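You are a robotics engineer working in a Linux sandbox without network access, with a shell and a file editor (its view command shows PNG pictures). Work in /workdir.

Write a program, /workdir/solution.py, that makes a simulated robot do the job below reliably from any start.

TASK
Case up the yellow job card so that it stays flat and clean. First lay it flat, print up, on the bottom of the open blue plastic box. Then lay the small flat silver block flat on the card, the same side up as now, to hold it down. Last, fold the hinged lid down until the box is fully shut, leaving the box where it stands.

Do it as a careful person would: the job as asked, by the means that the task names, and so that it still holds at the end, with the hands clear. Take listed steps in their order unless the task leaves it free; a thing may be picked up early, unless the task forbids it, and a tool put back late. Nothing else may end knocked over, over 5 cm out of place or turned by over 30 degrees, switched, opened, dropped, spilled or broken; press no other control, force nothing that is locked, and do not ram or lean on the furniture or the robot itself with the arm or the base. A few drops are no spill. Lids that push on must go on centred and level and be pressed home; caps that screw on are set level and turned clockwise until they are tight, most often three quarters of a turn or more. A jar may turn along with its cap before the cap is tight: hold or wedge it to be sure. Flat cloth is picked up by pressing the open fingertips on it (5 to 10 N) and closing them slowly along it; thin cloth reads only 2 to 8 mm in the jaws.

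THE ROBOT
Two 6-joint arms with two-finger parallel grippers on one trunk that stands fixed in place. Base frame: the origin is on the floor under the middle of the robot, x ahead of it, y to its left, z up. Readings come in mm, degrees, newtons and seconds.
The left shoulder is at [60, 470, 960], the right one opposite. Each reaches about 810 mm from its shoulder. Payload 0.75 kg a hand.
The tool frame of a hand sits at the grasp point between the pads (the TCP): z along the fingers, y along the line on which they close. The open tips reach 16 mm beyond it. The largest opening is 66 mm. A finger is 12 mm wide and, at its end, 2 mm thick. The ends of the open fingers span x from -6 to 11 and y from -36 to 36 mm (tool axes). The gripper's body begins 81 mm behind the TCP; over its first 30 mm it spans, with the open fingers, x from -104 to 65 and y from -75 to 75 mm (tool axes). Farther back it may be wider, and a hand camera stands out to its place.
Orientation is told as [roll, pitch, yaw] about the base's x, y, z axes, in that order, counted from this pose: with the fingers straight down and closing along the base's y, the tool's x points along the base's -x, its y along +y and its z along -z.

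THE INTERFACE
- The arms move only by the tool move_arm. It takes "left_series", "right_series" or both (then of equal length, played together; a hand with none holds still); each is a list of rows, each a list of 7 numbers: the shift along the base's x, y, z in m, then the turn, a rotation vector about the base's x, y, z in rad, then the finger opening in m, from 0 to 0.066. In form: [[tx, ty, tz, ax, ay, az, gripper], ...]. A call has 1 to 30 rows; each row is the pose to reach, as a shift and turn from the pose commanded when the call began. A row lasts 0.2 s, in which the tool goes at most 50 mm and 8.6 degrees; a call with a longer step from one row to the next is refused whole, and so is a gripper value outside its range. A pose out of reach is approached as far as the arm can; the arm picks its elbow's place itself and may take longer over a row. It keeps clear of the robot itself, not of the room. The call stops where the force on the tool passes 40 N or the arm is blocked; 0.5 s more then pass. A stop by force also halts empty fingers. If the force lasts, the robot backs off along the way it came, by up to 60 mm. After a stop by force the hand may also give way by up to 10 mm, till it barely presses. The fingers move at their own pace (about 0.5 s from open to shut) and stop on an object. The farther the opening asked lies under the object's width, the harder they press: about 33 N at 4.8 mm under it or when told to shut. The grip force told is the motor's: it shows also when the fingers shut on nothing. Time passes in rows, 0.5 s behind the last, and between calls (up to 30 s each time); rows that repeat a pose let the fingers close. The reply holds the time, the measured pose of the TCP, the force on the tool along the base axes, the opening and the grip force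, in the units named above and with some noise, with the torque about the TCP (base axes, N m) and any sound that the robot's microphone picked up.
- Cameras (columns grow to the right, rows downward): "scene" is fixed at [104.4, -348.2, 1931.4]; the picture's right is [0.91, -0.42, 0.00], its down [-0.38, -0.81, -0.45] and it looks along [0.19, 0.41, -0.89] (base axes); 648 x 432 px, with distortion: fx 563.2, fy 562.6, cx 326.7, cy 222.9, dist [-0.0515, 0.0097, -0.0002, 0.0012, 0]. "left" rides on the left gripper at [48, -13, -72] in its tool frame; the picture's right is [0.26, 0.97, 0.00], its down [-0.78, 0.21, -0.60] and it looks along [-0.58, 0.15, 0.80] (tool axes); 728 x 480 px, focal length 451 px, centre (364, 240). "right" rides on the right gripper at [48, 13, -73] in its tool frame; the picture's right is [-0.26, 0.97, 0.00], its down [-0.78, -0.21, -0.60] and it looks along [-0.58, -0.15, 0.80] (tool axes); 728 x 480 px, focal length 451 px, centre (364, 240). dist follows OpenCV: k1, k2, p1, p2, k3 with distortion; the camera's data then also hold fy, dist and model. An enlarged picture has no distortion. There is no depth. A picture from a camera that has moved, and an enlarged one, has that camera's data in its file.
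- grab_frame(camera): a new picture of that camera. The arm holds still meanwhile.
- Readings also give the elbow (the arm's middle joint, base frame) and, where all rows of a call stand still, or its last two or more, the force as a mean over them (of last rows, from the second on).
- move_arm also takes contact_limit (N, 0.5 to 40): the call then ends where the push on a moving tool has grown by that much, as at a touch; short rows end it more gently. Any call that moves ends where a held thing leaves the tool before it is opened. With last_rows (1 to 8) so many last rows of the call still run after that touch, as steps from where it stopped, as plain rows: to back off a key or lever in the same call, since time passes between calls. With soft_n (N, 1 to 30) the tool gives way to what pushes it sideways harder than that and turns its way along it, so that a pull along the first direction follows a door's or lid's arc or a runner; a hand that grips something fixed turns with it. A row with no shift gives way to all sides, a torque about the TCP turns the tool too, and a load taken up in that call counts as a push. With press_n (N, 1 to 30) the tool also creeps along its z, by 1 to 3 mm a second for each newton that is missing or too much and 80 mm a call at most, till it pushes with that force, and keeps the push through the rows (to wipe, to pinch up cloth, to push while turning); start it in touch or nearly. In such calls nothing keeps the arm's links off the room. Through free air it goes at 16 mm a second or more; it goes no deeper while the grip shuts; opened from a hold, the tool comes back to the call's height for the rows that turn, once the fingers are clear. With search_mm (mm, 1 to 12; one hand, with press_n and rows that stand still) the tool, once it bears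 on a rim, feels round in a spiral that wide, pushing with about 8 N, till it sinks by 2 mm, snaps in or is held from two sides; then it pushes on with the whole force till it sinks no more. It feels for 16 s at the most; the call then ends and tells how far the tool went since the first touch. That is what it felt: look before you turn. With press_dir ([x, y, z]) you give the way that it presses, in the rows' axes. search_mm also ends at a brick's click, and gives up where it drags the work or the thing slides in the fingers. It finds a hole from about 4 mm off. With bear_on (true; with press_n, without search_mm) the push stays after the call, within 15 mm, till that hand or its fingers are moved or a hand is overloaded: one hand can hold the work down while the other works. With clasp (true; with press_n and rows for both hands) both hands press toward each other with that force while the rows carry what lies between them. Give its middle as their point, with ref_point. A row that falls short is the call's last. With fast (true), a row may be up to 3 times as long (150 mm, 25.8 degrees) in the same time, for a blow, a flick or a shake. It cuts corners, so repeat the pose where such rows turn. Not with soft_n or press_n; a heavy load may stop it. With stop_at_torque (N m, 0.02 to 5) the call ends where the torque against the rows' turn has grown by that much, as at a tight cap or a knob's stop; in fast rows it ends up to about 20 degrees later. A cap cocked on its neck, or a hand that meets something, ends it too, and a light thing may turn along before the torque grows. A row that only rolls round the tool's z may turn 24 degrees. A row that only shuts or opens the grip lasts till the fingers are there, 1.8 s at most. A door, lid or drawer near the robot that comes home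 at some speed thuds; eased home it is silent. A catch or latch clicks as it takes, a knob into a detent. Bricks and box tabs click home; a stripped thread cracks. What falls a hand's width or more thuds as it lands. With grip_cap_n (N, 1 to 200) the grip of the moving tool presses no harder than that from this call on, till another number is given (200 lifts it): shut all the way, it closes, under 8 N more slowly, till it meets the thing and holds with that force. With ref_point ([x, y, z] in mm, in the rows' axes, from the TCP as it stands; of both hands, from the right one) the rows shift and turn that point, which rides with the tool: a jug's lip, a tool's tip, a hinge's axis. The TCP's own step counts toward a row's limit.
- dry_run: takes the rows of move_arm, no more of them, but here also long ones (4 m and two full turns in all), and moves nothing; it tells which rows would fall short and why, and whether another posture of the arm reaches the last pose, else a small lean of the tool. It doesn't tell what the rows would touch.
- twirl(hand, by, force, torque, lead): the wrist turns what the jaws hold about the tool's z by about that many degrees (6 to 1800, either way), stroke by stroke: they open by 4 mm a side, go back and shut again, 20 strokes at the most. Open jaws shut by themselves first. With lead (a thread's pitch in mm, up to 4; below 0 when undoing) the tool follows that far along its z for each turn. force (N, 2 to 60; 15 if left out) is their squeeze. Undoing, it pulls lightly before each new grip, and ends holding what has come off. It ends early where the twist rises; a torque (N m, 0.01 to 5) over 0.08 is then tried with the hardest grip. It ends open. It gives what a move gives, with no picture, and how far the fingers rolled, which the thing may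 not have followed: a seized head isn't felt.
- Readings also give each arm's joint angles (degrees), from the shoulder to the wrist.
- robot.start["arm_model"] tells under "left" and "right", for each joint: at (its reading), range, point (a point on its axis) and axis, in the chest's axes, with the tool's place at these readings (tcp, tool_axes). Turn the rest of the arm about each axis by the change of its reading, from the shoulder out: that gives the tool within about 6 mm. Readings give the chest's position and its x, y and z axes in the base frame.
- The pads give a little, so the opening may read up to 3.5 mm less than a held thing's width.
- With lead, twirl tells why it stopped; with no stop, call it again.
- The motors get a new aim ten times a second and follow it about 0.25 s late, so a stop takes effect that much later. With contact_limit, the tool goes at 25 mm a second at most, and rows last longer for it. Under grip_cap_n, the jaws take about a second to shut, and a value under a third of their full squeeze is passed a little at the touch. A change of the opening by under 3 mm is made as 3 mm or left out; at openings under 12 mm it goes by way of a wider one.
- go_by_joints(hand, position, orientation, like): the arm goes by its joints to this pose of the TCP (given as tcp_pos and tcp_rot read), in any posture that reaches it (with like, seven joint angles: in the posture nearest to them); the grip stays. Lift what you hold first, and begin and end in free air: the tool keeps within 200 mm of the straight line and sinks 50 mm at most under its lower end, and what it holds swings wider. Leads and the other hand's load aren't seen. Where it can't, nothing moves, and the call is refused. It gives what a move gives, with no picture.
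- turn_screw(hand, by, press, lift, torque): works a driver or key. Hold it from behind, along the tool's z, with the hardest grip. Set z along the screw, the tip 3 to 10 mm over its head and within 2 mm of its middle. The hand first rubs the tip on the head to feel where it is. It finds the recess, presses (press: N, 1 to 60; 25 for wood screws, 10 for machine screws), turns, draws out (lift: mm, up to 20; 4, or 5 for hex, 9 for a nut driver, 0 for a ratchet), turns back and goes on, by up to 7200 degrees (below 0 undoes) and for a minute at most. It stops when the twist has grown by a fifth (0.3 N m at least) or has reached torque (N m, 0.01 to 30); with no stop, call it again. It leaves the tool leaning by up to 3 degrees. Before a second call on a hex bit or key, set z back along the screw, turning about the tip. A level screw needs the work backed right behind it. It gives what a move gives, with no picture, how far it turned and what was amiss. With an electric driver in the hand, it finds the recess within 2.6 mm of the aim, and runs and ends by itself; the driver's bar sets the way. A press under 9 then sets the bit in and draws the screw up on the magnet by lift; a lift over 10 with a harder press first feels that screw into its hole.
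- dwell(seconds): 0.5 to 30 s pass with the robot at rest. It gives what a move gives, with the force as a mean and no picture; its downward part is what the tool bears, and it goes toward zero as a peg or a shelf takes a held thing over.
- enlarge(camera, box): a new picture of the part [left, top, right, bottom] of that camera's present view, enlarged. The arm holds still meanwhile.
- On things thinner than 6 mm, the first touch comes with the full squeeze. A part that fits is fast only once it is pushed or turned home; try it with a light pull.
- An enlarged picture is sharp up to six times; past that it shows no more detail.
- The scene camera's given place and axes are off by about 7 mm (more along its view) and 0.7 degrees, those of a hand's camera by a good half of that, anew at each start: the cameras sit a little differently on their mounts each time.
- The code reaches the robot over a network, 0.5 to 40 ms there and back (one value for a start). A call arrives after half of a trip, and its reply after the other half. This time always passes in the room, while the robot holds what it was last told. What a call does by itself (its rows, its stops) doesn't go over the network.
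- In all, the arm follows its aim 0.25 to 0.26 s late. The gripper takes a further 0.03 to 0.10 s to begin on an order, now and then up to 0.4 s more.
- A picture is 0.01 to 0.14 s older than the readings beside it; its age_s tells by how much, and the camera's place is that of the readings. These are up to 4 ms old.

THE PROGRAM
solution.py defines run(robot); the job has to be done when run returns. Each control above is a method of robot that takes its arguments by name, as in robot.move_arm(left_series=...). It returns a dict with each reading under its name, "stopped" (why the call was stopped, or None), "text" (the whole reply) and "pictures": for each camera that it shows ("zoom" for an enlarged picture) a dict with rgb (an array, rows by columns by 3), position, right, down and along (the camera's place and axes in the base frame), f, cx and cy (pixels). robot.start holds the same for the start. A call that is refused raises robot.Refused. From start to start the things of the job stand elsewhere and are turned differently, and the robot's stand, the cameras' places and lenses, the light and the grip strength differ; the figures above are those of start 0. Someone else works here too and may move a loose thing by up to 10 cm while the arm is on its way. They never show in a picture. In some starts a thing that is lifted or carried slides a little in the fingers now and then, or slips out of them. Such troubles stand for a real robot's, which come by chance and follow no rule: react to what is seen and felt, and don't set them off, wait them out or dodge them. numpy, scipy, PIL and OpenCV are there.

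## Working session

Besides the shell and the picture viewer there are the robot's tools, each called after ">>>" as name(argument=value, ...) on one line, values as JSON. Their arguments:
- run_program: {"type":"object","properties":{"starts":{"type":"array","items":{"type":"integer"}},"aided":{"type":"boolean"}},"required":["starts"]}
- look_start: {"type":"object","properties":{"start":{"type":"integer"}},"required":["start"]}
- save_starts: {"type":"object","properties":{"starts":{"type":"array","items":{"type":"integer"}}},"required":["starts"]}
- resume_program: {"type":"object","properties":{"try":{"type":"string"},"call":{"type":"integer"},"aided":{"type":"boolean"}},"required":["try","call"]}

Start 0 reads:
time: 0.0
left_tcp_pos: [298.9, 191.1, 1188.3]
left_tcp_rot: [0.4, 0.4, -0.1]
left_wrist_force: [0.3, 0.3, 0.6]
left_torque: [0.03, 0.0, 0.01]
left_grip_width: 66.0
left_finger_force: 0.1
left_joint angles: [49.4, 8.6, 0.0, 53.5, 0.1, 118.4, 49.3]
left_elbow: [128.0, 390.9, 1248.0]
right_tcp_pos: [300.3, -470.0, 1157.5]
right_tcp_rot: [-0.2, 0.4, -0.2]
right_wrist_force: [-0.8, -0.4, 0.2]
right_torque: [0.03, -0.05, 0.02]
right_grip_width: 66.0
right_finger_force: 0.2
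right_joint angles: [0.1, -19.3, 0.0, 90.9, -0.2, 108.8, 0.2]
right_elbow: [17.1, -470.0, 1263.0]
chest position: [0.0, 0.0, 960.0]
chest axes: [[1.0, 0.0, 0.0], [0.0, 1.0, 0.0], [0.0, 0.0, 1.0]]
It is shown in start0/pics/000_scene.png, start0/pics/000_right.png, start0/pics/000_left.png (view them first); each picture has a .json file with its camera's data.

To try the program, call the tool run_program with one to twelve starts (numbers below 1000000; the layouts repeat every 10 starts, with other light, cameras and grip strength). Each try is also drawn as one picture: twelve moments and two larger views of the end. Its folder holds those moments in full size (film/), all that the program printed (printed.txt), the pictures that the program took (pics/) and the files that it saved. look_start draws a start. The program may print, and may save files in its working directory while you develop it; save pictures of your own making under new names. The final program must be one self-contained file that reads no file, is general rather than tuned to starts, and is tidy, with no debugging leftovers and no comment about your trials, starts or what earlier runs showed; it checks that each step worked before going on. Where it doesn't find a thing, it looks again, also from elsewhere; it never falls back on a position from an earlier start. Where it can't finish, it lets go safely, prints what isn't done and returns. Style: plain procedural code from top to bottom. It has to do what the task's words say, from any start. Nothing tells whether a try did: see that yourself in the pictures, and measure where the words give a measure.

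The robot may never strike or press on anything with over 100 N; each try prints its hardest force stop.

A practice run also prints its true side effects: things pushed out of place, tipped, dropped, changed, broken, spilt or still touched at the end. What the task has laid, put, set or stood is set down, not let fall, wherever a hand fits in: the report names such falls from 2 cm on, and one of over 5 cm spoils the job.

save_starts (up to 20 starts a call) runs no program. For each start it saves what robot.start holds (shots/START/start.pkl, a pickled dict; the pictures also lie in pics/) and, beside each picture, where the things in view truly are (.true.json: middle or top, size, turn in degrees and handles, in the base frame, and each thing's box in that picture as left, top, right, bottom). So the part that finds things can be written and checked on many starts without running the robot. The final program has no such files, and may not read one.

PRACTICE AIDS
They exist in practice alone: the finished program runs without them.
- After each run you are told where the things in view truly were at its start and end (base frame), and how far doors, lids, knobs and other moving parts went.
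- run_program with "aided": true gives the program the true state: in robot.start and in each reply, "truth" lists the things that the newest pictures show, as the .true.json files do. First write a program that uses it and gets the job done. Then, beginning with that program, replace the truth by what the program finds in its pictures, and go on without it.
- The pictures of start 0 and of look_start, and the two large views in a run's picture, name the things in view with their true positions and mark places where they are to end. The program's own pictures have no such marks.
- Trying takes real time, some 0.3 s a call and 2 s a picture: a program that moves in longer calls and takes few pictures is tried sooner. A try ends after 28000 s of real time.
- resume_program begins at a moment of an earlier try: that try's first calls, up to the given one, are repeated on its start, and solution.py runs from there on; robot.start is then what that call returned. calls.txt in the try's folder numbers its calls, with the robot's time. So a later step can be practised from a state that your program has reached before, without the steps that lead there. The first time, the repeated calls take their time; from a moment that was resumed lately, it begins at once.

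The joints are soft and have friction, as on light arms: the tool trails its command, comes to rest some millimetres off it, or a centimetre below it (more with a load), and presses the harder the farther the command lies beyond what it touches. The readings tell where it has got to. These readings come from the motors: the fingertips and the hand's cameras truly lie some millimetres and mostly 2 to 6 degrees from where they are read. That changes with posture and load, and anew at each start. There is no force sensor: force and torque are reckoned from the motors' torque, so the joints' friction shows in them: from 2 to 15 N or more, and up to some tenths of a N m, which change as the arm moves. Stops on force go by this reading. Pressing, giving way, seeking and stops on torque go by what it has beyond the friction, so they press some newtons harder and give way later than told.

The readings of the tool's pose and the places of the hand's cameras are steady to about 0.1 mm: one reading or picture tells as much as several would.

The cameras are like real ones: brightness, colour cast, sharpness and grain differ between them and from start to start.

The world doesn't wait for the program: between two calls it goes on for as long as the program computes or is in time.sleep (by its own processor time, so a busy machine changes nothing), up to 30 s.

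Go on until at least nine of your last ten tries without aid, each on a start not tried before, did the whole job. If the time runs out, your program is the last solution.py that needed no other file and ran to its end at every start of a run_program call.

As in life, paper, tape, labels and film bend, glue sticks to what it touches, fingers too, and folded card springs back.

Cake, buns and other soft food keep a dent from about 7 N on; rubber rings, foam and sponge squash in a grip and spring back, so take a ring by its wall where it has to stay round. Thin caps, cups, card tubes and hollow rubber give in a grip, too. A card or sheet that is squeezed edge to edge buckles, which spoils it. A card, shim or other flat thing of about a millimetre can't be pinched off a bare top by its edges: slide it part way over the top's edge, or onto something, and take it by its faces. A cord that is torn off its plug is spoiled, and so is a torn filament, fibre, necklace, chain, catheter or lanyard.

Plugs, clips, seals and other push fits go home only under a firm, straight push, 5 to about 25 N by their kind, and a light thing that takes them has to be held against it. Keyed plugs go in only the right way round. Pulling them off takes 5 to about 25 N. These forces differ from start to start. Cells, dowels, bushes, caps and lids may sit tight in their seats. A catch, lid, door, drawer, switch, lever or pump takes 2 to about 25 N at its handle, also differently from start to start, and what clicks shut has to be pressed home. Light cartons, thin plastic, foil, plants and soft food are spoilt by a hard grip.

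```bash
cd /workdir; ls -laR . | head -50; cat start0/pics/*.json; nproc; python3 -c "import cv2, numpy, scipy; print(cv2.__version__, numpy.__version__, scipy.__version__)"
```

```text
.:
total 16
drwxr-xr-x  4 agent agent 4096 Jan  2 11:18 .
drwxr-xr-x 22 root  root  4096 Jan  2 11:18 ..
drwxr-xr-x  2 agent agent 4096 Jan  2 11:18 pics
drwxr-xr-x  3 agent agent 4096 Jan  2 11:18 start0

./pics:
total 8
drwxr-xr-x 2 agent agent 4096 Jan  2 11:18 .
drwxr-xr-x 4 agent agent 4096 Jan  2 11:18 ..

./start0:
total 12
drwxr-xr-x 3 agent agent 4096 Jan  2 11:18 .
drwxr-xr-x 4 agent agent 4096 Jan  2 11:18 ..
drwxr-xr-x 2 agent agent 4096 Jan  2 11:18 pics

./start0/pics:
total 1132
drwxr-xr-x 2 agent agent   4096 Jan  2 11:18 .
drwxr-xr-x 3 agent agent   4096 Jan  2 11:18 ..
-rw-r--r-- 1 agent agent    196 Jan  1  1970 000_left.json
-rw-r--r-- 1 agent agent 357122 Jan  1  1970 000_left.png
-rw-r--r-- 1 agent agent    198 Jan  1  1970 000_right.json
-rw-r--r-- 1 agent agent 360997 Jan  1  1970 000_right.png
-rw-r--r-- 1 agent agent    276 Jan  1  1970 000_scene.json
-rw-r--r-- 1 agent agent 412676 Jan  1  1970 000_scene.png
{"position": [251.1, 177.8, 1262.2], "right": [-0.2549, 0.9669, 0.0068], "down": [0.7798, 0.2014, 0.5928], "along": [0.5717, 0.1564, -0.8054], "f": 451.1, "cx": 364.0, "cy": 240.0, "age_s": 0.118}{"position": [253.6, -457.5, 1229.4], "right": [0.2585, 0.966, -0.0062], "down": [0.7798, -0.2048, 0.5916], "along": [0.5702, -0.1577, -0.8063], "f": 451.1, "cx": 364.0, "cy": 240.0, "age_s": 0.117}{"position": [104.4, -348.2, 1931.4], "right": [0.9064, -0.4223, 0.0], "down": [-0.3771, -0.8093, -0.4503], "along": [0.1902, 0.4082, -0.8929], "f": 563.2, "cx": 326.7, "cy": 222.9, "fy": 562.6, "dist": [-0.0515, 0.0097, -0.0002, 0.0012, 0], "model": "radial", "age_s": 0.133}2
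4.12.0 2.3.5 1.16.1
```

View /workdir/start0/pics/000_scene.png

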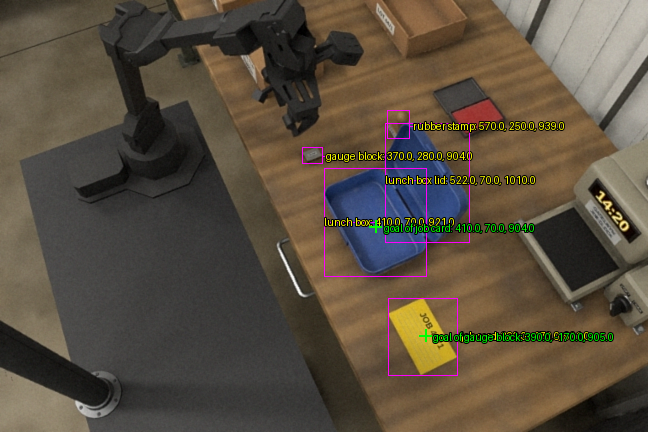

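View /workdir/start0/pics/000_right.png

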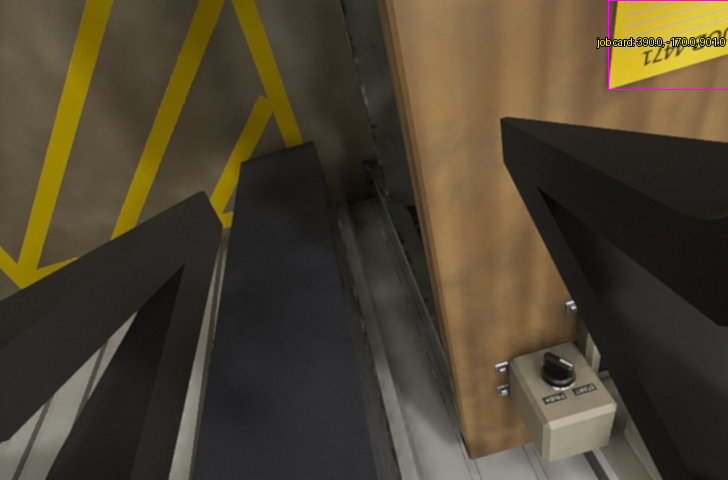

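View /workdir/start0/pics/000_left.png

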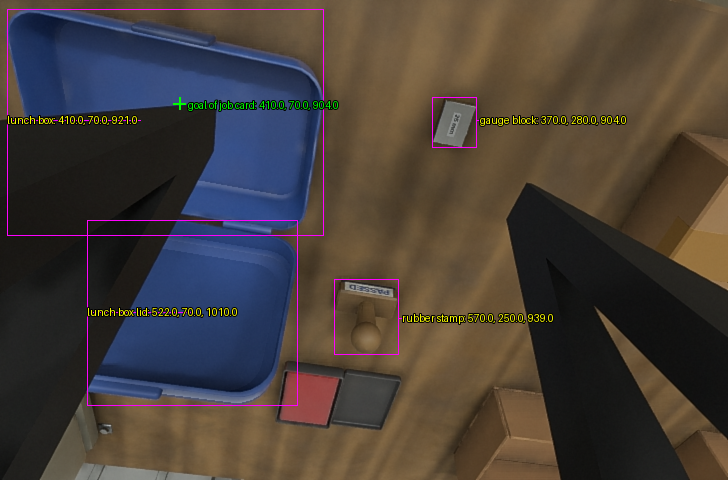

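>>> save_starts(starts=[0,1,2,3,4,5,6,7,8,9,10,11,12,13,14,15,16,17,18,19])

```text
shots/0: start.pkl, pics/000_scene.true.json, pics/000_right.true.json, pics/000_left.true.json
shots/1: start.pkl, pics/000_scene.true.json, pics/000_right.true.json, pics/000_left.true.json
shots/2: start.pkl, pics/000_scene.true.json, pics/000_right.true.json, pics/000_left.true.json
shots/3: start.pkl, pics/000_scene.true.json, pics/000_right.true.json, pics/000_left.true.json
shots/4: start.pkl, pics/000_scene.true.json, pics/000_right.true.json, pics/000_left.true.json
shots/5: start.pkl, pics/000_scene.true.json, pics/000_right.true.json, pics/000_left.true.json
shots/6: start.pkl, pics/000_scene.true.json, pics/000_right.true.json, pics/000_left.true.json
shots/7: start.pkl, pics/000_scene.true.json, pics/000_right.true.json, pics/000_left.true.json
shots/8: start.pkl, pics/000_scene.true.json, pics/000_right.true.json, pics/000_left.true.json
shots/9: start.pkl, pics/000_scene.true.json, pics/000_right.true.json, pics/000_left.true.json
shots/10: start.pkl, pics/000_scene.true.json, pics/000_right.true.json, pics/000_left.true.json
shots/11: start.pkl, pics/000_scene.true.json, pics/000_right.true.json, pics/000_left.true.json
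shots/12: start.pkl, pics/000_scene.true.json, pics/000_right.true.json, pics/000_left.true.json
shots/13: start.pkl, pics/000_scene.true.json, pics/000_right.true.json, pics/000_left.true.json
shots/14: start.pkl, pics/000_scene.true.json, pics/000_right.true.json, pics/000_left.true.json
shots/15: start.pkl, pics/000_scene.true.json, pics/000_right.true.json, pics/000_left.true.json
shots/16: start.pkl, pics/000_scene.true.json, pics/000_right.true.json, pics/000_left.true.json
shots/17: start.pkl, pics/000_scene.true.json, pics/000_right.true.json, pics/000_left.true.json
shots/18: start.pkl, pics/000_scene.true.json, pics/000_right.true.json, pics/000_left.true.json
shots/19: start.pkl, pics/000_scene.true.json, pics/000_right.true.json, pics/000_left.true.json
```

```bash
cd /workdir; ls -R shots/0; cat shots/0/pics/000_scene.true.json; python3 -c "
import pickle,pprint
d=pickle.load(open('shots/0/start.pkl','rb'))
for k,v in d.items():
    if k=='pictures':
        for c,p in v.items(): print(c,{a:(b if a!='rgb' else b.shape) for a,b in p.items()})
    else: print(k); pprint.pprint(v,width=200)
"
```

```text
shots/0:
pics
start.pkl

shots/0/pics:
000_left.json
000_left.png
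000_left.true.json
000_right.json
000_right.png
000_right.true.json
000_scene.json
000_scene.png
000_scene.true.json
{"time_s": 0.0, "things": [{"name": "job card", "centre": [390.0, -170.0, 901.0], "size": [127.0, 76.0, 2.0], "yaw": -90.0, "tilt": 0, "foot_top_z": [900.0, 902.0], "box": [388, 298, 457, 375]}, {"name": "lunch box", "top": [410.0, 70.0, 904.0], "size": [182.0, 110.0], "yaw": -90.0}, {"name": "gauge block", "centre": [370.0, 280.0, 904.0], "size": [35.0, 25.0, 9.0], "yaw": 0.0, "tilt": 0, "foot_top_z": [900.0, 909.0], "box": [302, 147, 322, 163]}, {"name": "lunch box lid", "centre": [522.0, 70.0, 1010.0], "handles": [[524.0, 70.0, 1081.0]], "moves": "turns", "axis": [0.0, 1.0, 0.0], "pivot": [481.0, 70.0, 944.0], "now": 105.0, "shut_open": [0.0, 105.0], "box": [385, 123, 469, 242]}, {"name": "lunch box", "centre": [410.0, 70.0, 921.0], "size": [210.0, 138.0, 43.0], "yaw": -90.0, "tilt": 0, "foot_top_z": [900.0, 943.0], "box": [324, 168, 426, 276]}, {"name": "rubber stamp", "centre": [570.0, 250.0, 939.0], "size": [62.0, 30.0, 78.0], "yaw": -90.0, "tilt": 0, "foot_top_z": [900.0, 978.0], "box": [387, 110, 409, 138]}]}stopped
None
text
('time: 0.0\n'
 'left_tcp_pos: [298.9, 191.1, 1188.3]\n'
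 'left_tcp_rot: [0.4, 0.4, -0.1]\n'
 'left_wrist_force: [0.3, 0.3, 0.6]\n'
 'left_torque: [0.03, 0.0, 0.01]\n'
 'left_grip_width: 66.0\n'
 'left_finger_force: 0.1\n'
 'left_joint angles: [49.4, 8.6, 0.0, 53.5, 0.1, 118.4, 49.3]\n'
 'left_elbow: [128.0, 390.9, 1248.0]\n'
 'right_tcp_pos: [300.3, -470.0, 1157.5]\n'
 'right_tcp_rot: [-0.2, 0.4, -0.2]\n'
 'right_wrist_force: [-0.8, -0.4, 0.2]\n'
 'right_torque: [0.03, -0.05, 0.02]\n'
 'right_grip_width: 66.0\n'
 'right_finger_force: 0.2\n'
 'right_joint angles: [0.1, -19.3, 0.0, 90.9, -0.2, 108.8, 0.2]\n'
 'right_elbow: [17.1, -470.0, 1263.0]\n'
 'chest position: [0.0, 0.0, 960.0]\n'
 'chest axes: [[1.0, 0.0, 0.0], [0.0, 1.0, 0.0], [0.0, 0.0, 1.0]]')
time
0.0
left_tcp_pos
[298.9, 191.1, 1188.3]
left_tcp_rot
[0.4, 0.4, -0.1]
left_wrist_force
[0.3, 0.3, 0.6]
left_torque
[0.03, 0.0, 0.01]
left_grip_width
66.0
left_finger_force
0.1
left_joint angles
[49.4, 8.6, 0.0, 53.5, 0.1, 118.4, 49.3]
left_elbow
[128.0, 390.9, 1248.0]
right_tcp_pos
[300.3, -470.0, 1157.5]
right_tcp_rot
[-0.2, 0.4, -0.2]
right_wrist_force
[-0.8, -0.4, 0.2]
right_torque
[0.03, -0.05, 0.02]
right_grip_width
66.0
right_finger_force
0.2
right_joint angles
[0.1, -19.3, 0.0, 90.9, -0.2, 108.8, 0.2]
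right_elbow
[17.1, -470.0, 1263.0]
chest position
[0.0, 0.0, 960.0]
chest axes
[[1.0, 0.0, 0.0], [0.0, 1.0, 0.0], [0.0, 0.0, 1.0]]
scene {'position': array([ 104.4, -348.2, 1931.4]), 'right': array([ 0.9064, -0.4223,  0.    ]), 'down': array([-0.3771, -0.8093, -0.4503]), 'along': array([ 0.1902,  0.4082, -0.8929]), 'f': 563.2, 'cx': 326.7, 'cy': 222.9, 'fy': 562.6, 'dist': array([-0.0515,  0.0097, -0.0002,  0.0012,  0.    ]), 'model': 'radial', 'age_s': 0.133, 'rgb': (432, 648, 3)}
right {'position': array([ 253.6, -457.5, 1229.4]), 'right': array([ 0.2585,  0.966 , -0.0062]), 'down': array([ 0.7798, -0.2048,  0.5916]), 'along': array([ 0.5702, -0.1577, -0.8063]), 'f': 451.1, 'cx': 364.0, 'cy': 240.0, 'age_s': 0.117, 'rgb': (480, 728, 3)}
left {'position': array([ 251.1,  177.8, 1262.2]), 'right': array([-0.2549,  0.9669,  0.0068]), 'down': array([0.7798, 0.2014, 0.5928]), 'along': array([ 0.5717,  0.1564, -0.8054]), 'f': 451.1, 'cx': 364.0, 'cy': 240.0, 'age_s': 0.118, 'rgb': (480, 728, 3)}
arm_model
{'left': {'at': [49.42, 8.61, 0.0, 53.52, 0.07, 118.41, 49.32],
          'axis': [[0.0, 0.0, -1.0], [0.7595, 0.6505, 0.0], [0.0, 0.0, 0.0], [0.7595, 0.6505, 0.0], [-0.5751, 0.6714, -0.4675], [0.7598, 0.6501, -0.001], [0.0069, -0.0065, 1.0]],
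          'point': [[60.0, 470.0, -48.1], [60.0, 470.0, 0.0], [60.0, 470.0, 0.0], [127.5, 391.2, 287.7], [242.5, 256.9, 381.2], [300.0, 189.8, 428.0], [299.3, 190.5, 323.2]],
          'range': [[-175.0, 175.0], [-104.0, 70.0], [0.0, 0.0], [2.0, 178.0], [-175.0, 175.0], [-105.0, 126.0], [-175.0, 175.0]],
          'slides': [False, False, False, False, False, False, False],
          'tcp': [298.7, 191.1, 228.2],
          'tool_axes': [[-1.0, 0.0015, 0.0061], [0.0016, 1.0, 0.0065], [-0.0061, 0.0065, -1.0]]},
 'right': {'at': [0.14, -19.28, 0.0, 90.91, -0.2, 108.84, 0.22],
           'axis': [[0.0, 0.0, 1.0], [-0.0024, 1.0, 0.0], [0.0, 0.0, 0.0], [-0.0024, 1.0, 0.0], [0.9491, 0.0023, 0.3151], [-0.0013, 1.0, -0.0033], [-0.0082, -0.0033, -1.0]],
           'point': [[60.0, -470.0, -48.0], [60.0, -470.0, 0.0], [60.0, -470.0, 0.0], [17.2, -470.1, 302.8], [207.0, -469.6, 365.9], [301.9, -469.4, 397.4], [301.0, -469.8, 292.6]],
           'range': [[-175.0, 175.0], [-104.0, 70.0], [0.0, 0.0], [2.0, 178.0], [-175.0, 175.0], [-105.0, 126.0], [-175.0, 175.0]],
           'slides': [False, False, False, False, False, False, False],
           'tcp': [300.3, -470.1, 197.6],
           'tool_axes': [[-1.0, 0.0033, 0.0074], [0.0033, 1.0, -0.0033], [-0.0074, -0.0033, -1.0]]}}
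```

```bash
cd /workdir; mkdir -p tmp; python3 -c "
import pickle,cv2,numpy as np
ims=[pickle.load(open(f'shots/{i}/start.pkl','rb'))['pictures']['scene']['rgb'] for i in range(20)]
print([i.shape for i in ims])
for k in range(0,20,6):
    s=ims[k:k+6]
    s=[cv2.resize(i,(648,432)) for i in s]
    while len(s)<6: s.append(s[0]*0)
    m=np.vstack([np.hstack(s[0:2]),np.hstack(s[2:4]),np.hstack(s[4:6])])
    cv2.imwrite(f'tmp/scenes{k}.png',m[:,:,::-1])
"
```

```text
[(432, 648, 3), (432, 648, 3), (432, 648, 3), (432, 648, 3), (432, 648, 3), (432, 648, 3), (432, 648, 3), (432, 648, 3), (432, 648, 3), (432, 648, 3), (432, 648, 3), (432, 648, 3), (432, 648, 3), (432, 648, 3), (432, 648, 3), (432, 648, 3), (432, 648, 3), (432, 648, 3), (432, 648, 3), (432, 648, 3)]
```

View /workdir/tmp/scenes0.png

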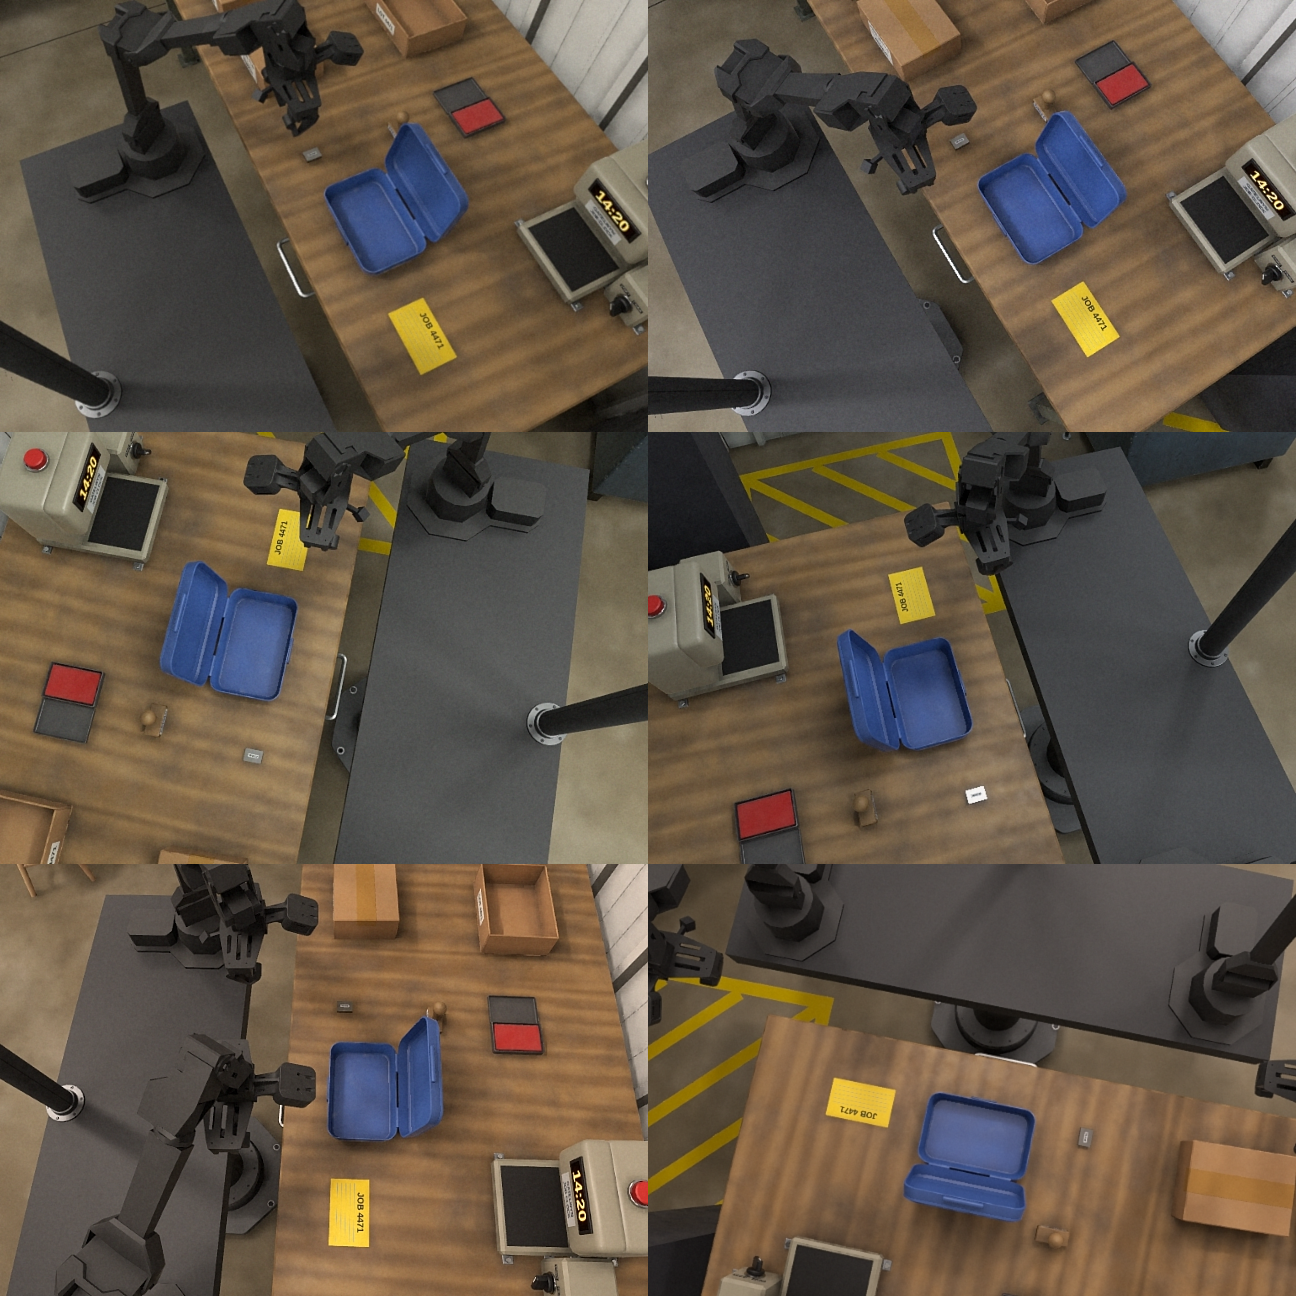

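View /workdir/tmp/scenes6.png

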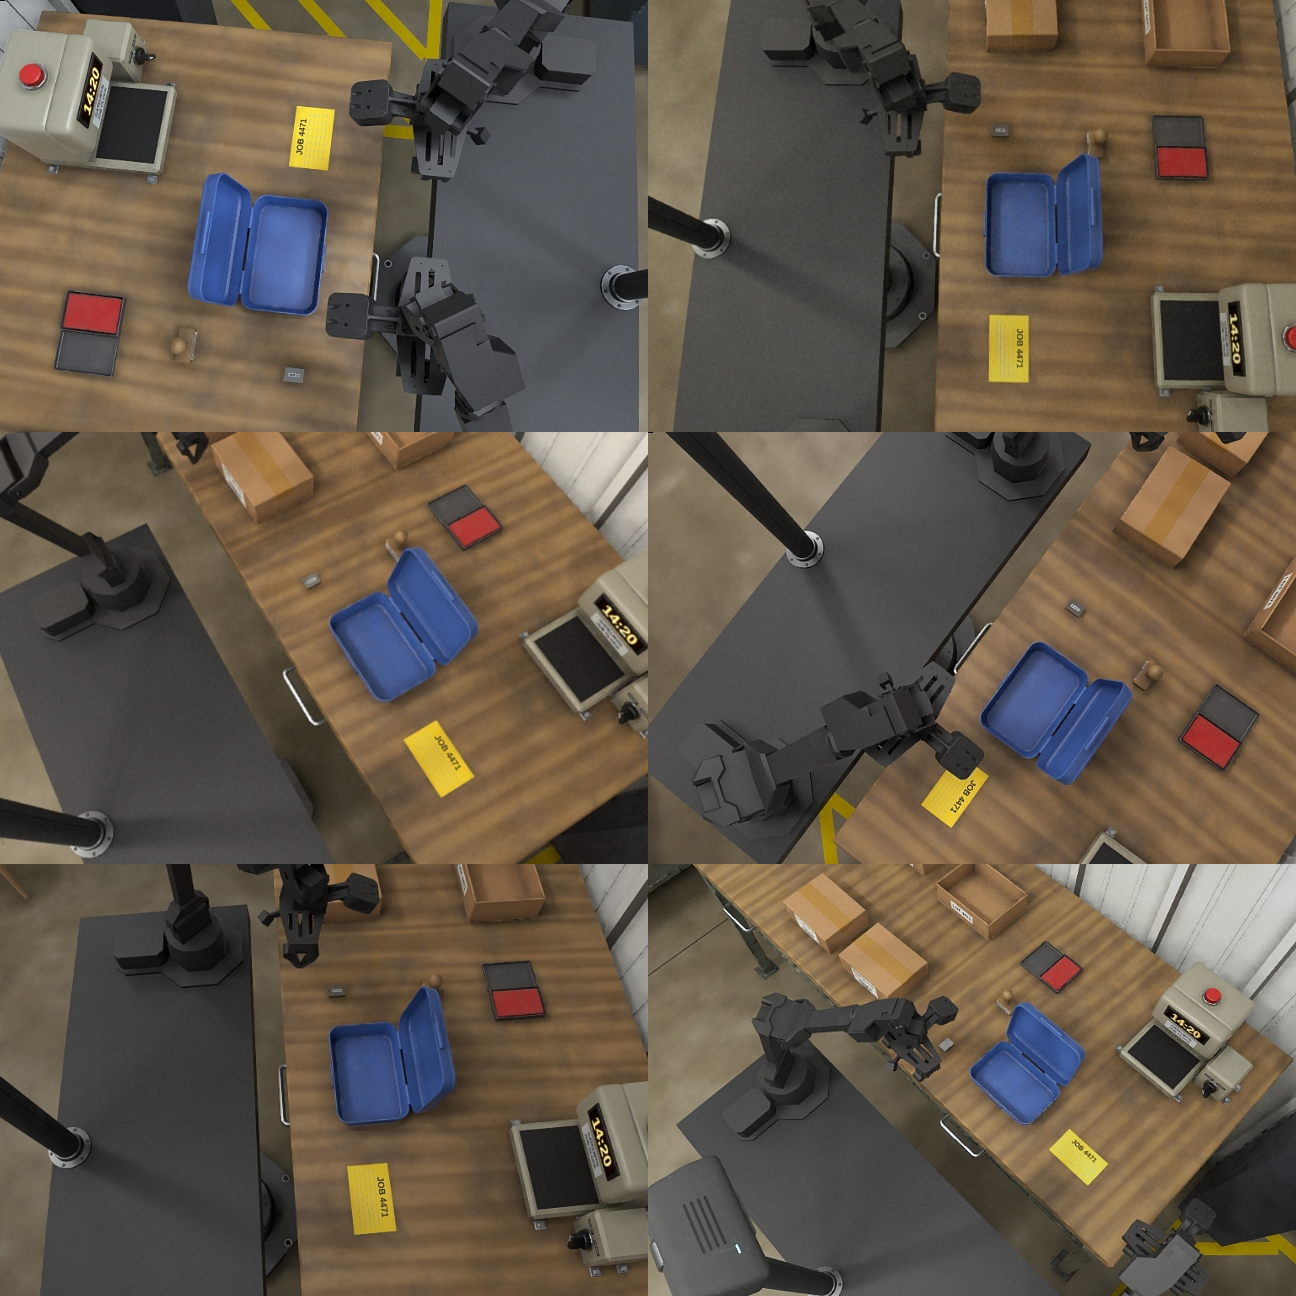

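```bash
cd /workdir; python3 -c "
import json,pickle
for i in range(20):
    d=pickle.load(open(f'shots/{i}/start.pkl','rb'))
    print(i,d['left_tcp_pos'],d['right_tcp_pos'],d['chest position'],d['pictures']['scene']['position'], d['arm_model']['left']['point'][1],d['arm_model']['right']['point'][1])
    for t in json.load(open(f'shots/{i}/pics/000_scene.true.json'))['things']:
        t.pop('box',None)
        print('   ',*t.values())
"
```

```text
0 [298.9, 191.1, 1188.3] [300.3, -470.0, 1157.5] [0.0, 0.0, 960.0] [ 104.4 -348.2 1931.4] [60.0, 470.0, 0.0] [60.0, -470.0, 0.0]
    job card [390.0, -170.0, 901.0] [127.0, 76.0, 2.0] -90.0 0 [900.0, 902.0]
    lunch box [410.0, 70.0, 904.0] [182.0, 110.0] -90.0
    gauge block [370.0, 280.0, 904.0] [35.0, 25.0, 9.0] 0.0 0 [900.0, 909.0]
    lunch box lid [522.0, 70.0, 1010.0] [[524.0, 70.0, 1081.0]] turns [0.0, 1.0, 0.0] [481.0, 70.0, 944.0] 105.0 [0.0, 105.0]
    lunch box [410.0, 70.0, 921.0] [210.0, 138.0, 43.0] -90.0 0 [900.0, 943.0]
    rubber stamp [570.0, 250.0, 939.0] [62.0, 30.0, 78.0] -90.0 0 [900.0, 978.0]
1 [265.6, 117.9, 1187.3] [300.2, -469.8, 1157.3] [-0.0, -0.0, 960.0] [ 190.4 -221.  1957. ] [60.0, 470.0, 0.0] [60.0, -470.0, 0.0]
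    job card [440.0, -220.0, 901.0] [127.0, 76.0, 2.0] -90.0 0 [900.0, 902.0]
    lunch box [460.0, 20.0, 904.0] [182.0, 110.0] -90.0
    gauge block [420.0, 230.0, 904.0] [35.0, 25.0, 9.0] 0.0 0 [900.0, 909.0]
    lunch box lid [572.0, 20.0, 1010.0] [[574.0, 20.0, 1081.0]] turns [0.0, 1.0, 0.0] [531.0, 20.0, 944.0] 105.0 [0.0, 105.0]
    lunch box [460.0, 20.0, 921.0] [210.0, 138.0, 43.0] -90.0 0 [900.0, 943.0]
    rubber stamp [620.0, 200.0, 939.0] [62.0, 30.0, 78.0] -90.0 0 [900.0, 978.0]
2 [300.3, 470.2, 1183.4] [297.5, -193.7, 1187.3] [0.0, -0.1, 960.0] [ 224.8  176.8 2005.8] [60.0, 470.0, 0.0] [60.0, -470.0, 0.0]
    job card [390.0, -270.0, 901.0] [127.0, 76.0, 2.0] -90.0 0 [900.0, 902.0]
    lunch box [410.0, -30.0, 904.0] [182.0, 110.0] -90.0
    gauge block [370.0, 180.0, 904.0] [35.0, 25.0, 9.0] 0.0 0 [900.0, 909.0]
    lunch box lid [522.0, -30.0, 1010.0] [[524.0, -30.0, 1081.0]] turns [0.0, 1.0, 0.0] [481.0, -30.0, 944.0] 105.0 [0.0, 105.0]
    parts carton [410.0, 470.0, 935.0] [200.0, 150.0, 70.0] -88.0 0 [900.0, 970.0]
    lunch box [410.0, -30.0, 921.0] [210.0, 138.0, 43.0] -90.0 0 [900.0, 943.0]
    parts carton [410.0, 730.0, 935.0] [200.0, 150.0, 70.0] -90.0 0 [900.0, 970.0]
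3 [300.4, 469.7, 1184.8] [259.3, -130.2, 1187.6] [-0.0, -0.1, 959.8] [ 414.1  367.3 1959. ] [60.0, 470.0, 0.0] [60.0, -470.0, 0.0]
    job card [390.0, -270.0, 901.0] [127.0, 76.0, 2.0] -90.0 0 [900.0, 902.0]
    lunch box [410.0, -30.0, 904.0] [182.0, 110.0] -90.0
    gauge block [370.0, 180.0, 904.0] [35.0, 25.0, 9.0] 0.0 0 [900.0, 909.0]
    lunch box lid [522.0, -30.0, 1010.0] [[524.0, -30.0, 1081.0]] turns [0.0, 1.0, 0.0] [481.0, -30.0, 944.0] 105.0 [0.0, 105.0]
    parts carton [410.0, 470.0, 935.0] [200.0, 150.0, 70.0] -88.0 0 [900.0, 970.0]
    lunch box [410.0, -30.0, 921.0] [210.0, 138.0, 43.0] -90.0 0 [900.0, 943.0]
    parts carton [410.0, 730.0, 935.0] [200.0, 150.0, 70.0] -90.0 0 [900.0, 970.0]
4 [253.0, 143.7, 1187.8] [264.1, -120.4, 1187.4] [0.1, 0.2, 959.9] [ 399.  -317.8 1843.7] [60.0, 470.0, 0.0] [60.0, -470.0, 0.0]
    job card [440.0, -220.0, 901.0] [127.0, 76.0, 2.0] -90.0 0 [900.0, 902.0]
    lunch box [460.0, 20.0, 904.0] [182.0, 110.0] -90.0
    gauge block [420.0, 230.0, 904.0] [35.0, 25.0, 9.0] 0.0 0 [900.0, 909.0]
    lunch box lid [572.0, 20.0, 1010.0] [[574.0, 20.0, 1081.0]] turns [0.0, 1.0, 0.0] [531.0, 20.0, 944.0] 105.0 [0.0, 105.0]
    lunch box [460.0, 20.0, 921.0] [210.0, 138.0, 43.0] -90.0 0 [900.0, 943.0]
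    rubber stamp [620.0, 200.0, 939.0] [62.0, 30.0, 78.0] -90.0 0 [900.0, 978.0]
5 [300.4, 470.5, 1158.0] [300.4, -469.7, 1157.5] [-0.1, -0.1, 959.9] [ 478.1   23.5 2025.9] [60.0, 470.0, 0.0] [60.0, -470.0, 0.0]
    job card [440.0, -220.0, 901.0] [127.0, 76.0, 2.0] -90.0 0 [900.0, 902.0]
    lunch box [460.0, 20.0, 904.0] [182.0, 110.0] -90.0
    gauge block [420.0, 230.0, 904.0] [35.0, 25.0, 9.0] 0.0 0 [900.0, 909.0]
    lunch box lid [572.0, 20.0, 1010.0] [[574.0, 20.0, 1081.0]] turns [0.0, 1.0, 0.0] [531.0, 20.0, 944.0] 105.0 [0.0, 105.0]
    parts carton [460.0, 520.0, 935.0] [200.0, 150.0, 70.0] -88.0 0 [900.0, 970.0]
    parts carton [460.0, 780.0, 935.0] [200.0, 150.0, 70.0] -90.0 0 [900.0, 970.0]
6 [258.7, 132.2, 1187.4] [261.3, -126.2, 1187.4] [0.0, -0.0, 960.0] [ 368.6  151.8 1884.1] [60.0, 470.0, 0.0] [60.0, -470.0, 0.0]
    job card [440.0, -220.0, 901.0] [127.0, 76.0, 2.0] -90.0 0 [900.0, 902.0]
    lunch box [460.0, 20.0, 904.0] [182.0, 110.0] -90.0
    gauge block [420.0, 230.0, 904.0] [35.0, 25.0, 9.0] 0.0 0 [900.0, 909.0]
    lunch box lid [572.0, 20.0, 1010.0] [[574.0, 20.0, 1081.0]] turns [0.0, 1.0, 0.0] [531.0, 20.0, 944.0] 105.0 [0.0, 105.0]
    lunch box [460.0, 20.0, 921.0] [210.0, 138.0, 43.0] -90.0 0 [900.0, 943.0]
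    rubber stamp [620.0, 200.0, 939.0] [62.0, 30.0, 78.0] -90.0 0 [900.0, 978.0]
7 [267.5, 113.4, 1186.7] [300.3, -470.4, 1157.2] [0.0, -0.1, 960.0] [ 384.5 -218.4 1972.1] [60.0, 470.0, 0.0] [60.0, -470.0, 0.0]
    job card [440.0, -220.0, 901.0] [127.0, 76.0, 2.0] -90.0 0 [900.0, 902.0]
    lunch box [460.0, 20.0, 904.0] [182.0, 110.0] -90.0
    gauge block [420.0, 230.0, 904.0] [35.0, 25.0, 9.0] 0.0 0 [900.0, 909.0]
    lunch box lid [572.0, 20.0, 1010.0] [[574.0, 20.0, 1081.0]] turns [0.0, 1.0, 0.0] [531.0, 20.0, 944.0] 105.0 [0.0, 105.0]
    lunch box [460.0, 20.0, 921.0] [210.0, 138.0, 43.0] -90.0 0 [900.0, 943.0]
8 [300.3, 470.2, 1157.1] [300.3, -470.2, 1156.9] [-0.0, 0.1, 960.0] [ 154.8 -288.4 1961.6] [60.0, 470.0, 0.0] [60.0, -470.0, 0.0]
    job card [440.0, -220.0, 901.0] [127.0, 76.0, 2.0] -90.0 0 [900.0, 902.0]
    lunch box [460.0, 20.0, 904.0] [182.0, 110.0] -90.0
    gauge block [420.0, 230.0, 904.0] [35.0, 25.0, 9.0] 0.0 0 [900.0, 909.0]
    lunch box lid [572.0, 20.0, 1010.0] [[574.0, 20.0, 1081.0]] turns [0.0, 1.0, 0.0] [531.0, 20.0, 944.0] 105.0 [0.0, 105.0]
    parts carton [460.0, 520.0, 935.0] [200.0, 150.0, 70.0] -88.0 0 [900.0, 970.0]
    parts carton [460.0, 780.0, 935.0] [200.0, 150.0, 70.0] -90.0 0 [900.0, 970.0]
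9 [300.5, 470.6, 1185.2] [262.5, -124.7, 1187.3] [0.2, -0.0, 960.1] [ 363.3  -86.9 1973.2] [60.0, 470.0, 0.0] [60.0, -470.0, 0.0]
    job card [390.0, -220.0, 901.0] [127.0, 76.0, 2.0] -90.0 0 [900.0, 902.0]
    lunch box [410.0, 20.0, 904.0] [182.0, 110.0] -90.0
    gauge block [370.0, 230.0, 904.0] [35.0, 25.0, 9.0] 0.0 0 [900.0, 909.0]
    lunch box lid [522.0, 20.0, 1010.0] [[524.0, 20.0, 1081.0]] turns [0.0, 1.0, 0.0] [481.0, 20.0, 944.0] 105.0 [0.0, 105.0]
    parts carton [410.0, 520.0, 935.0] [200.0, 150.0, 70.0] -88.0 0 [900.0, 970.0]
    lunch box [410.0, 20.0, 921.0] [210.0, 138.0, 43.0] -90.0 0 [900.0, 943.0]
    parts carton [410.0, 780.0, 935.0] [200.0, 150.0, 70.0] -90.0 0 [900.0, 970.0]
10 [300.3, 188.5, 1188.2] [300.2, -470.1, 1157.8] [-0.2, 0.1, 960.0] [ 289.5 -391.6 1941.2] [60.0, 470.0, 0.0] [60.0, -470.0, 0.0]
    job card [390.0, -170.0, 901.0] [127.0, 76.0, 2.0] -90.0 0 [900.0, 902.0]
    lunch box [410.0, 70.0, 904.0] [182.0, 110.0] -90.0
    gauge block [370.0, 280.0, 904.0] [35.0, 25.0, 9.0] 0.0 0 [900.0, 909.0]
    lunch box lid [522.0, 70.0, 1010.0] [[524.0, 70.0, 1081.0]] turns [0.0, 1.0, 0.0] [481.0, 70.0, 944.0] 105.0 [0.0, 105.0]
    lunch box [410.0, 70.0, 921.0] [210.0, 138.0, 43.0] -90.0 0 [900.0, 943.0]
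    rubber stamp [570.0, 250.0, 939.0] [62.0, 30.0, 78.0] -90.0 0 [900.0, 978.0]
11 [258.3, 133.5, 1187.2] [300.1, -469.7, 1157.4] [0.0, 0.0, 960.0] [   7.4 -317.3 2260.7] [60.0, 470.0, 0.0] [60.0, -470.0, 0.0]
    job card [440.0, -220.0, 901.0] [127.0, 76.0, 2.0] -90.0 0 [900.0, 902.0]
    lunch box [460.0, 20.0, 904.0] [182.0, 110.0] -90.0
    gauge block [420.0, 230.0, 904.0] [35.0, 25.0, 9.0] 0.0 0 [900.0, 909.0]
    lunch box lid [572.0, 20.0, 1010.0] [[574.0, 20.0, 1081.0]] turns [0.0, 1.0, 0.0] [531.0, 20.0, 944.0] 105.0 [0.0, 105.0]
    lunch box [460.0, 20.0, 921.0] [210.0, 138.0, 43.0] -90.0 0 [900.0, 943.0]
12 [300.4, 470.2, 1182.8] [300.6, -187.4, 1187.0] [-0.1, 0.0, 960.0] [ 234.7  319.  1977.6] [60.0, 470.0, 0.0] [60.0, -470.0, 0.0]
    job card [390.0, -270.0, 901.0] [127.0, 76.0, 2.0] -90.0 0 [900.0, 902.0]
    lunch box [410.0, -30.0, 904.0] [182.0, 110.0] -90.0
    gauge block [370.0, 180.0, 904.0] [35.0, 25.0, 9.0] 0.0 0 [900.0, 909.0]
    lunch box lid [522.0, -30.0, 1010.0] [[524.0, -30.0, 1081.0]] turns [0.0, 1.0, 0.0] [481.0, -30.0, 944.0] 105.0 [0.0, 105.0]
    parts carton [410.0, 470.0, 935.0] [200.0, 150.0, 70.0] -88.0 0 [900.0, 970.0]
    lunch box [410.0, -30.0, 921.0] [210.0, 138.0, 43.0] -90.0 0 [900.0, 943.0]
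    parts carton [410.0, 730.0, 935.0] [200.0, 150.0, 70.0] -90.0 0 [900.0, 970.0]
13 [267.7, 113.3, 1186.3] [299.9, -470.5, 1157.3] [-0.1, -0.1, 960.2] [ 203.9 -168.4 1947.1] [60.0, 470.0, 0.0] [60.0, -470.0, 0.0]
    job card [390.0, -270.0, 901.0] [127.0, 76.0, 2.0] -90.0 0 [900.0, 902.0]
    lunch box [410.0, -30.0, 904.0] [182.0, 110.0] -90.0
    gauge block [370.0, 180.0, 904.0] [35.0, 25.0, 9.0] 0.0 0 [900.0, 909.0]
    lunch box lid [522.0, -30.0, 1010.0] [[524.0, -30.0, 1081.0]] turns [0.0, 1.0, 0.0] [481.0, -30.0, 944.0] 105.0 [0.0, 105.0]
    lunch box [410.0, -30.0, 921.0] [210.0, 138.0, 43.0] -90.0 0 [900.0, 943.0]
    rubber stamp [570.0, 150.0, 939.0] [62.0, 30.0, 78.0] -90.0 0 [900.0, 978.0]
14 [252.7, 143.2, 1187.7] [265.8, -116.4, 1187.5] [-0.1, -0.0, 960.0] [ 432.2   56.4 1895.9] [60.0, 470.0, 0.0] [60.0, -470.0, 0.0]
    job card [440.0, -220.0, 901.0] [127.0, 76.0, 2.0] -90.0 0 [900.0, 902.0]
    lunch box [460.0, 20.0, 904.0] [182.0, 110.0] -90.0
    gauge block [420.0, 230.0, 904.0] [35.0, 25.0, 9.0] 0.0 0 [900.0, 909.0]
    lunch box lid [572.0, 20.0, 1010.0] [[574.0, 20.0, 1081.0]] turns [0.0, 1.0, 0.0] [531.0, 20.0, 944.0] 105.0 [0.0, 105.0]
    lunch box [460.0, 20.0, 921.0] [210.0, 138.0, 43.0] -90.0 0 [900.0, 943.0]
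    rubber stamp [620.0, 200.0, 939.0] [62.0, 30.0, 78.0] -90.0 0 [900.0, 978.0]
15 [300.7, 470.5, 1182.6] [267.0, -114.2, 1186.8] [-0.1, -0.2, 960.1] [ 474.7   66.  1986.1] [60.0, 470.0, 0.0] [60.0, -470.0, 0.0]
    job card [440.0, -220.0, 901.0] [127.0, 76.0, 2.0] -90.0 0 [900.0, 902.0]
    lunch box [460.0, 20.0, 904.0] [182.0, 110.0] -90.0
    gauge block [420.0, 230.0, 904.0] [35.0, 25.0, 9.0] 0.0 0 [900.0, 909.0]
    lunch box lid [572.0, 20.0, 1010.0] [[574.0, 20.0, 1081.0]] turns [0.0, 1.0, 0.0] [531.0, 20.0, 944.0] 105.0 [0.0, 105.0]
    parts carton [460.0, 520.0, 935.0] [200.0, 150.0, 70.0] -88.0 0 [900.0, 970.0]
    lunch box [460.0, 20.0, 921.0] [210.0, 138.0, 43.0] -90.0 0 [900.0, 943.0]
    parts carton [460.0, 780.0, 935.0] [200.0, 150.0, 70.0] -90.0 0 [900.0, 970.0]
16 [265.0, 119.1, 1187.1] [264.6, -118.8, 1187.2] [-0.1, 0.1, 959.8] [ 354.9   86.6 1896. ] [60.0, 470.0, 0.0] [60.0, -470.0, 0.0]
    job card [440.0, -220.0, 901.0] [127.0, 76.0, 2.0] -90.0 0 [900.0, 902.0]
    lunch box [460.0, 20.0, 904.0] [182.0, 110.0] -90.0
    gauge block [420.0, 230.0, 904.0] [35.0, 25.0, 9.0] 0.0 0 [900.0, 909.0]
    lunch box lid [572.0, 20.0, 1010.0] [[574.0, 20.0, 1081.0]] turns [0.0, 1.0, 0.0] [531.0, 20.0, 944.0] 105.0 [0.0, 105.0]
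    lunch box [460.0, 20.0, 921.0] [210.0, 138.0, 43.0] -90.0 0 [900.0, 943.0]
    rubber stamp [620.0, 200.0, 939.0] [62.0, 30.0, 78.0] -90.0 0 [900.0, 978.0]
17 [259.7, 130.5, 1186.8] [300.5, -470.5, 1157.1] [-0.1, 0.0, 960.1] [ 116.5 -158.1 1943.8] [60.0, 470.0, 0.0] [60.0, -470.0, 0.0]
    job card [440.0, -220.0, 901.0] [127.0, 76.0, 2.0] -90.0 0 [900.0, 902.0]
    lunch box [460.0, 20.0, 904.0] [182.0, 110.0] -90.0
    gauge block [420.0, 230.0, 904.0] [35.0, 25.0, 9.0] 0.0 0 [900.0, 909.0]
    lunch box lid [572.0, 20.0, 1010.0] [[574.0, 20.0, 1081.0]] turns [0.0, 1.0, 0.0] [531.0, 20.0, 944.0] 105.0 [0.0, 105.0]
    lunch box [460.0, 20.0, 921.0] [210.0, 138.0, 43.0] -90.0 0 [900.0, 943.0]
18 [300.3, 470.1, 1157.1] [300.4, -470.3, 1157.2] [-0.2, 0.2, 960.0] [ 109.   -23.4 1997.9] [60.0, 470.0, 0.0] [60.0, -470.0, 0.0]
    job card [440.0, -220.0, 901.0] [127.0, 76.0, 2.0] -90.0 0 [900.0, 902.0]
    lunch box [460.0, 20.0, 904.0] [182.0, 110.0] -90.0
    gauge block [420.0, 230.0, 904.0] [35.0, 25.0, 9.0] 0.0 0 [900.0, 909.0]
    lunch box lid [572.0, 20.0, 1010.0] [[574.0, 20.0, 1081.0]] turns [0.0, 1.0, 0.0] [531.0, 20.0, 944.0] 105.0 [0.0, 105.0]
    parts carton [460.0, 520.0, 935.0] [200.0, 150.0, 70.0] -88.0 0 [900.0, 970.0]
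    parts carton [460.0, 780.0, 935.0] [200.0, 150.0, 70.0] -90.0 0 [900.0, 970.0]
19 [267.6, 113.9, 1186.3] [300.4, -470.0, 1157.6] [-0.1, 0.0, 960.0] [ 343.5 -204.7 1971.9] [60.0, 470.0, 0.0] [60.0, -470.0, 0.0]
    job card [390.0, -220.0, 901.0] [127.0, 76.0, 2.0] -90.0 0 [900.0, 902.0]
    lunch box [410.0, 20.0, 904.0] [182.0, 110.0] -90.0
    gauge block [370.0, 230.0, 904.0] [35.0, 25.0, 9.0] 0.0 0 [900.0, 909.0]
    lunch box lid [522.0, 20.0, 1010.0] [[524.0, 20.0, 1081.0]] turns [0.0, 1.0, 0.0] [481.0, 20.0, 944.0] 105.0 [0.0, 105.0]
    lunch box [410.0, 20.0, 921.0] [210.0, 138.0, 43.0] -90.0 0 [900.0, 943.0]
    rubber stamp [570.0, 200.0, 939.0] [62.0, 30.0, 78.0] -90.0 0 [900.0, 978.0]
```

```bash
cd /workdir; cat > tmp/u.py <<'EOF'
import pickle,cv2,numpy as np,json
def load(i): return pickle.load(open(f'/workdir/shots/{i}/start.pkl','rb'))
def KD(p):
    K=np.array([[p['f'],0,p['cx']],[0,p.get('fy',p['f']),p['cy']],[0,0,1.]])
    return K,np.array(p.get('dist',np.zeros(5)),float)
def RW(p): return np.array([p['right'],p['down'],p['along']],float)
def proj(p,X):
    K,D=KD(p); X=np.asarray(X,float).reshape(-1,3)
    C=(X-np.array(p['position']))@RW(p).T
    return cv2.projectPoints(C,np.zeros(3),np.zeros(3),K,D)[0].reshape(-1,2)
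def rays(p,uv):
    K,D=KD(p); n=cv2.undistortPoints(np.asarray(uv,float).reshape(-1,1,2),K,D).reshape(-1,2)
    return np.c_[n,np.ones(len(n))]@RW(p)
def onz(p,uv,z):
    r=rays(p,uv); o=np.array(p['position'],float)
    return o+r*((z-o[2])/r[:,2])[:,None]
def ortho(p,z,x0,x1,y0,y1,s=1.0):
    xs=np.arange(x1,x0,-s); ys=np.arange(y1,y0,-s)
    X,Y=np.meshgrid(xs,ys,indexing='ij')
    uv=proj(p,np.c_[X.ravel(),Y.ravel(),np.full(X.size,z)]).reshape(*X.shape,2).astype(np.float32)
    return cv2.remap(p['rgb'],uv[...,0],uv[...,1],cv2.INTER_LINEAR)
EOF
python3 -c "
import sys; sys.path.insert(0,'tmp')
from u import *
out=[]
for i in (5,2):
    p=load(i)['pictures']['scene']
    o=ortho(p,900,0,700,-650,650).copy()
    for x in range(0,701,100):
        cv2.line(o,(0,700-x),(1300,700-x),(255,255,255),1); cv2.putText(o,str(x),(0,700-x-3),0,.5,(255,255,0))
    for y in range(-600,601,100):
        cv2.line(o,(650-y,0),(650-y,700),(255,255,255),1); cv2.putText(o,str(y),(650-y,15),0,.5,(255,255,0))
    out.append(o)
cv2.imwrite('tmp/o.png',np.vstack(out)[:,:,::-1])
"
```

```text
(no output)
```

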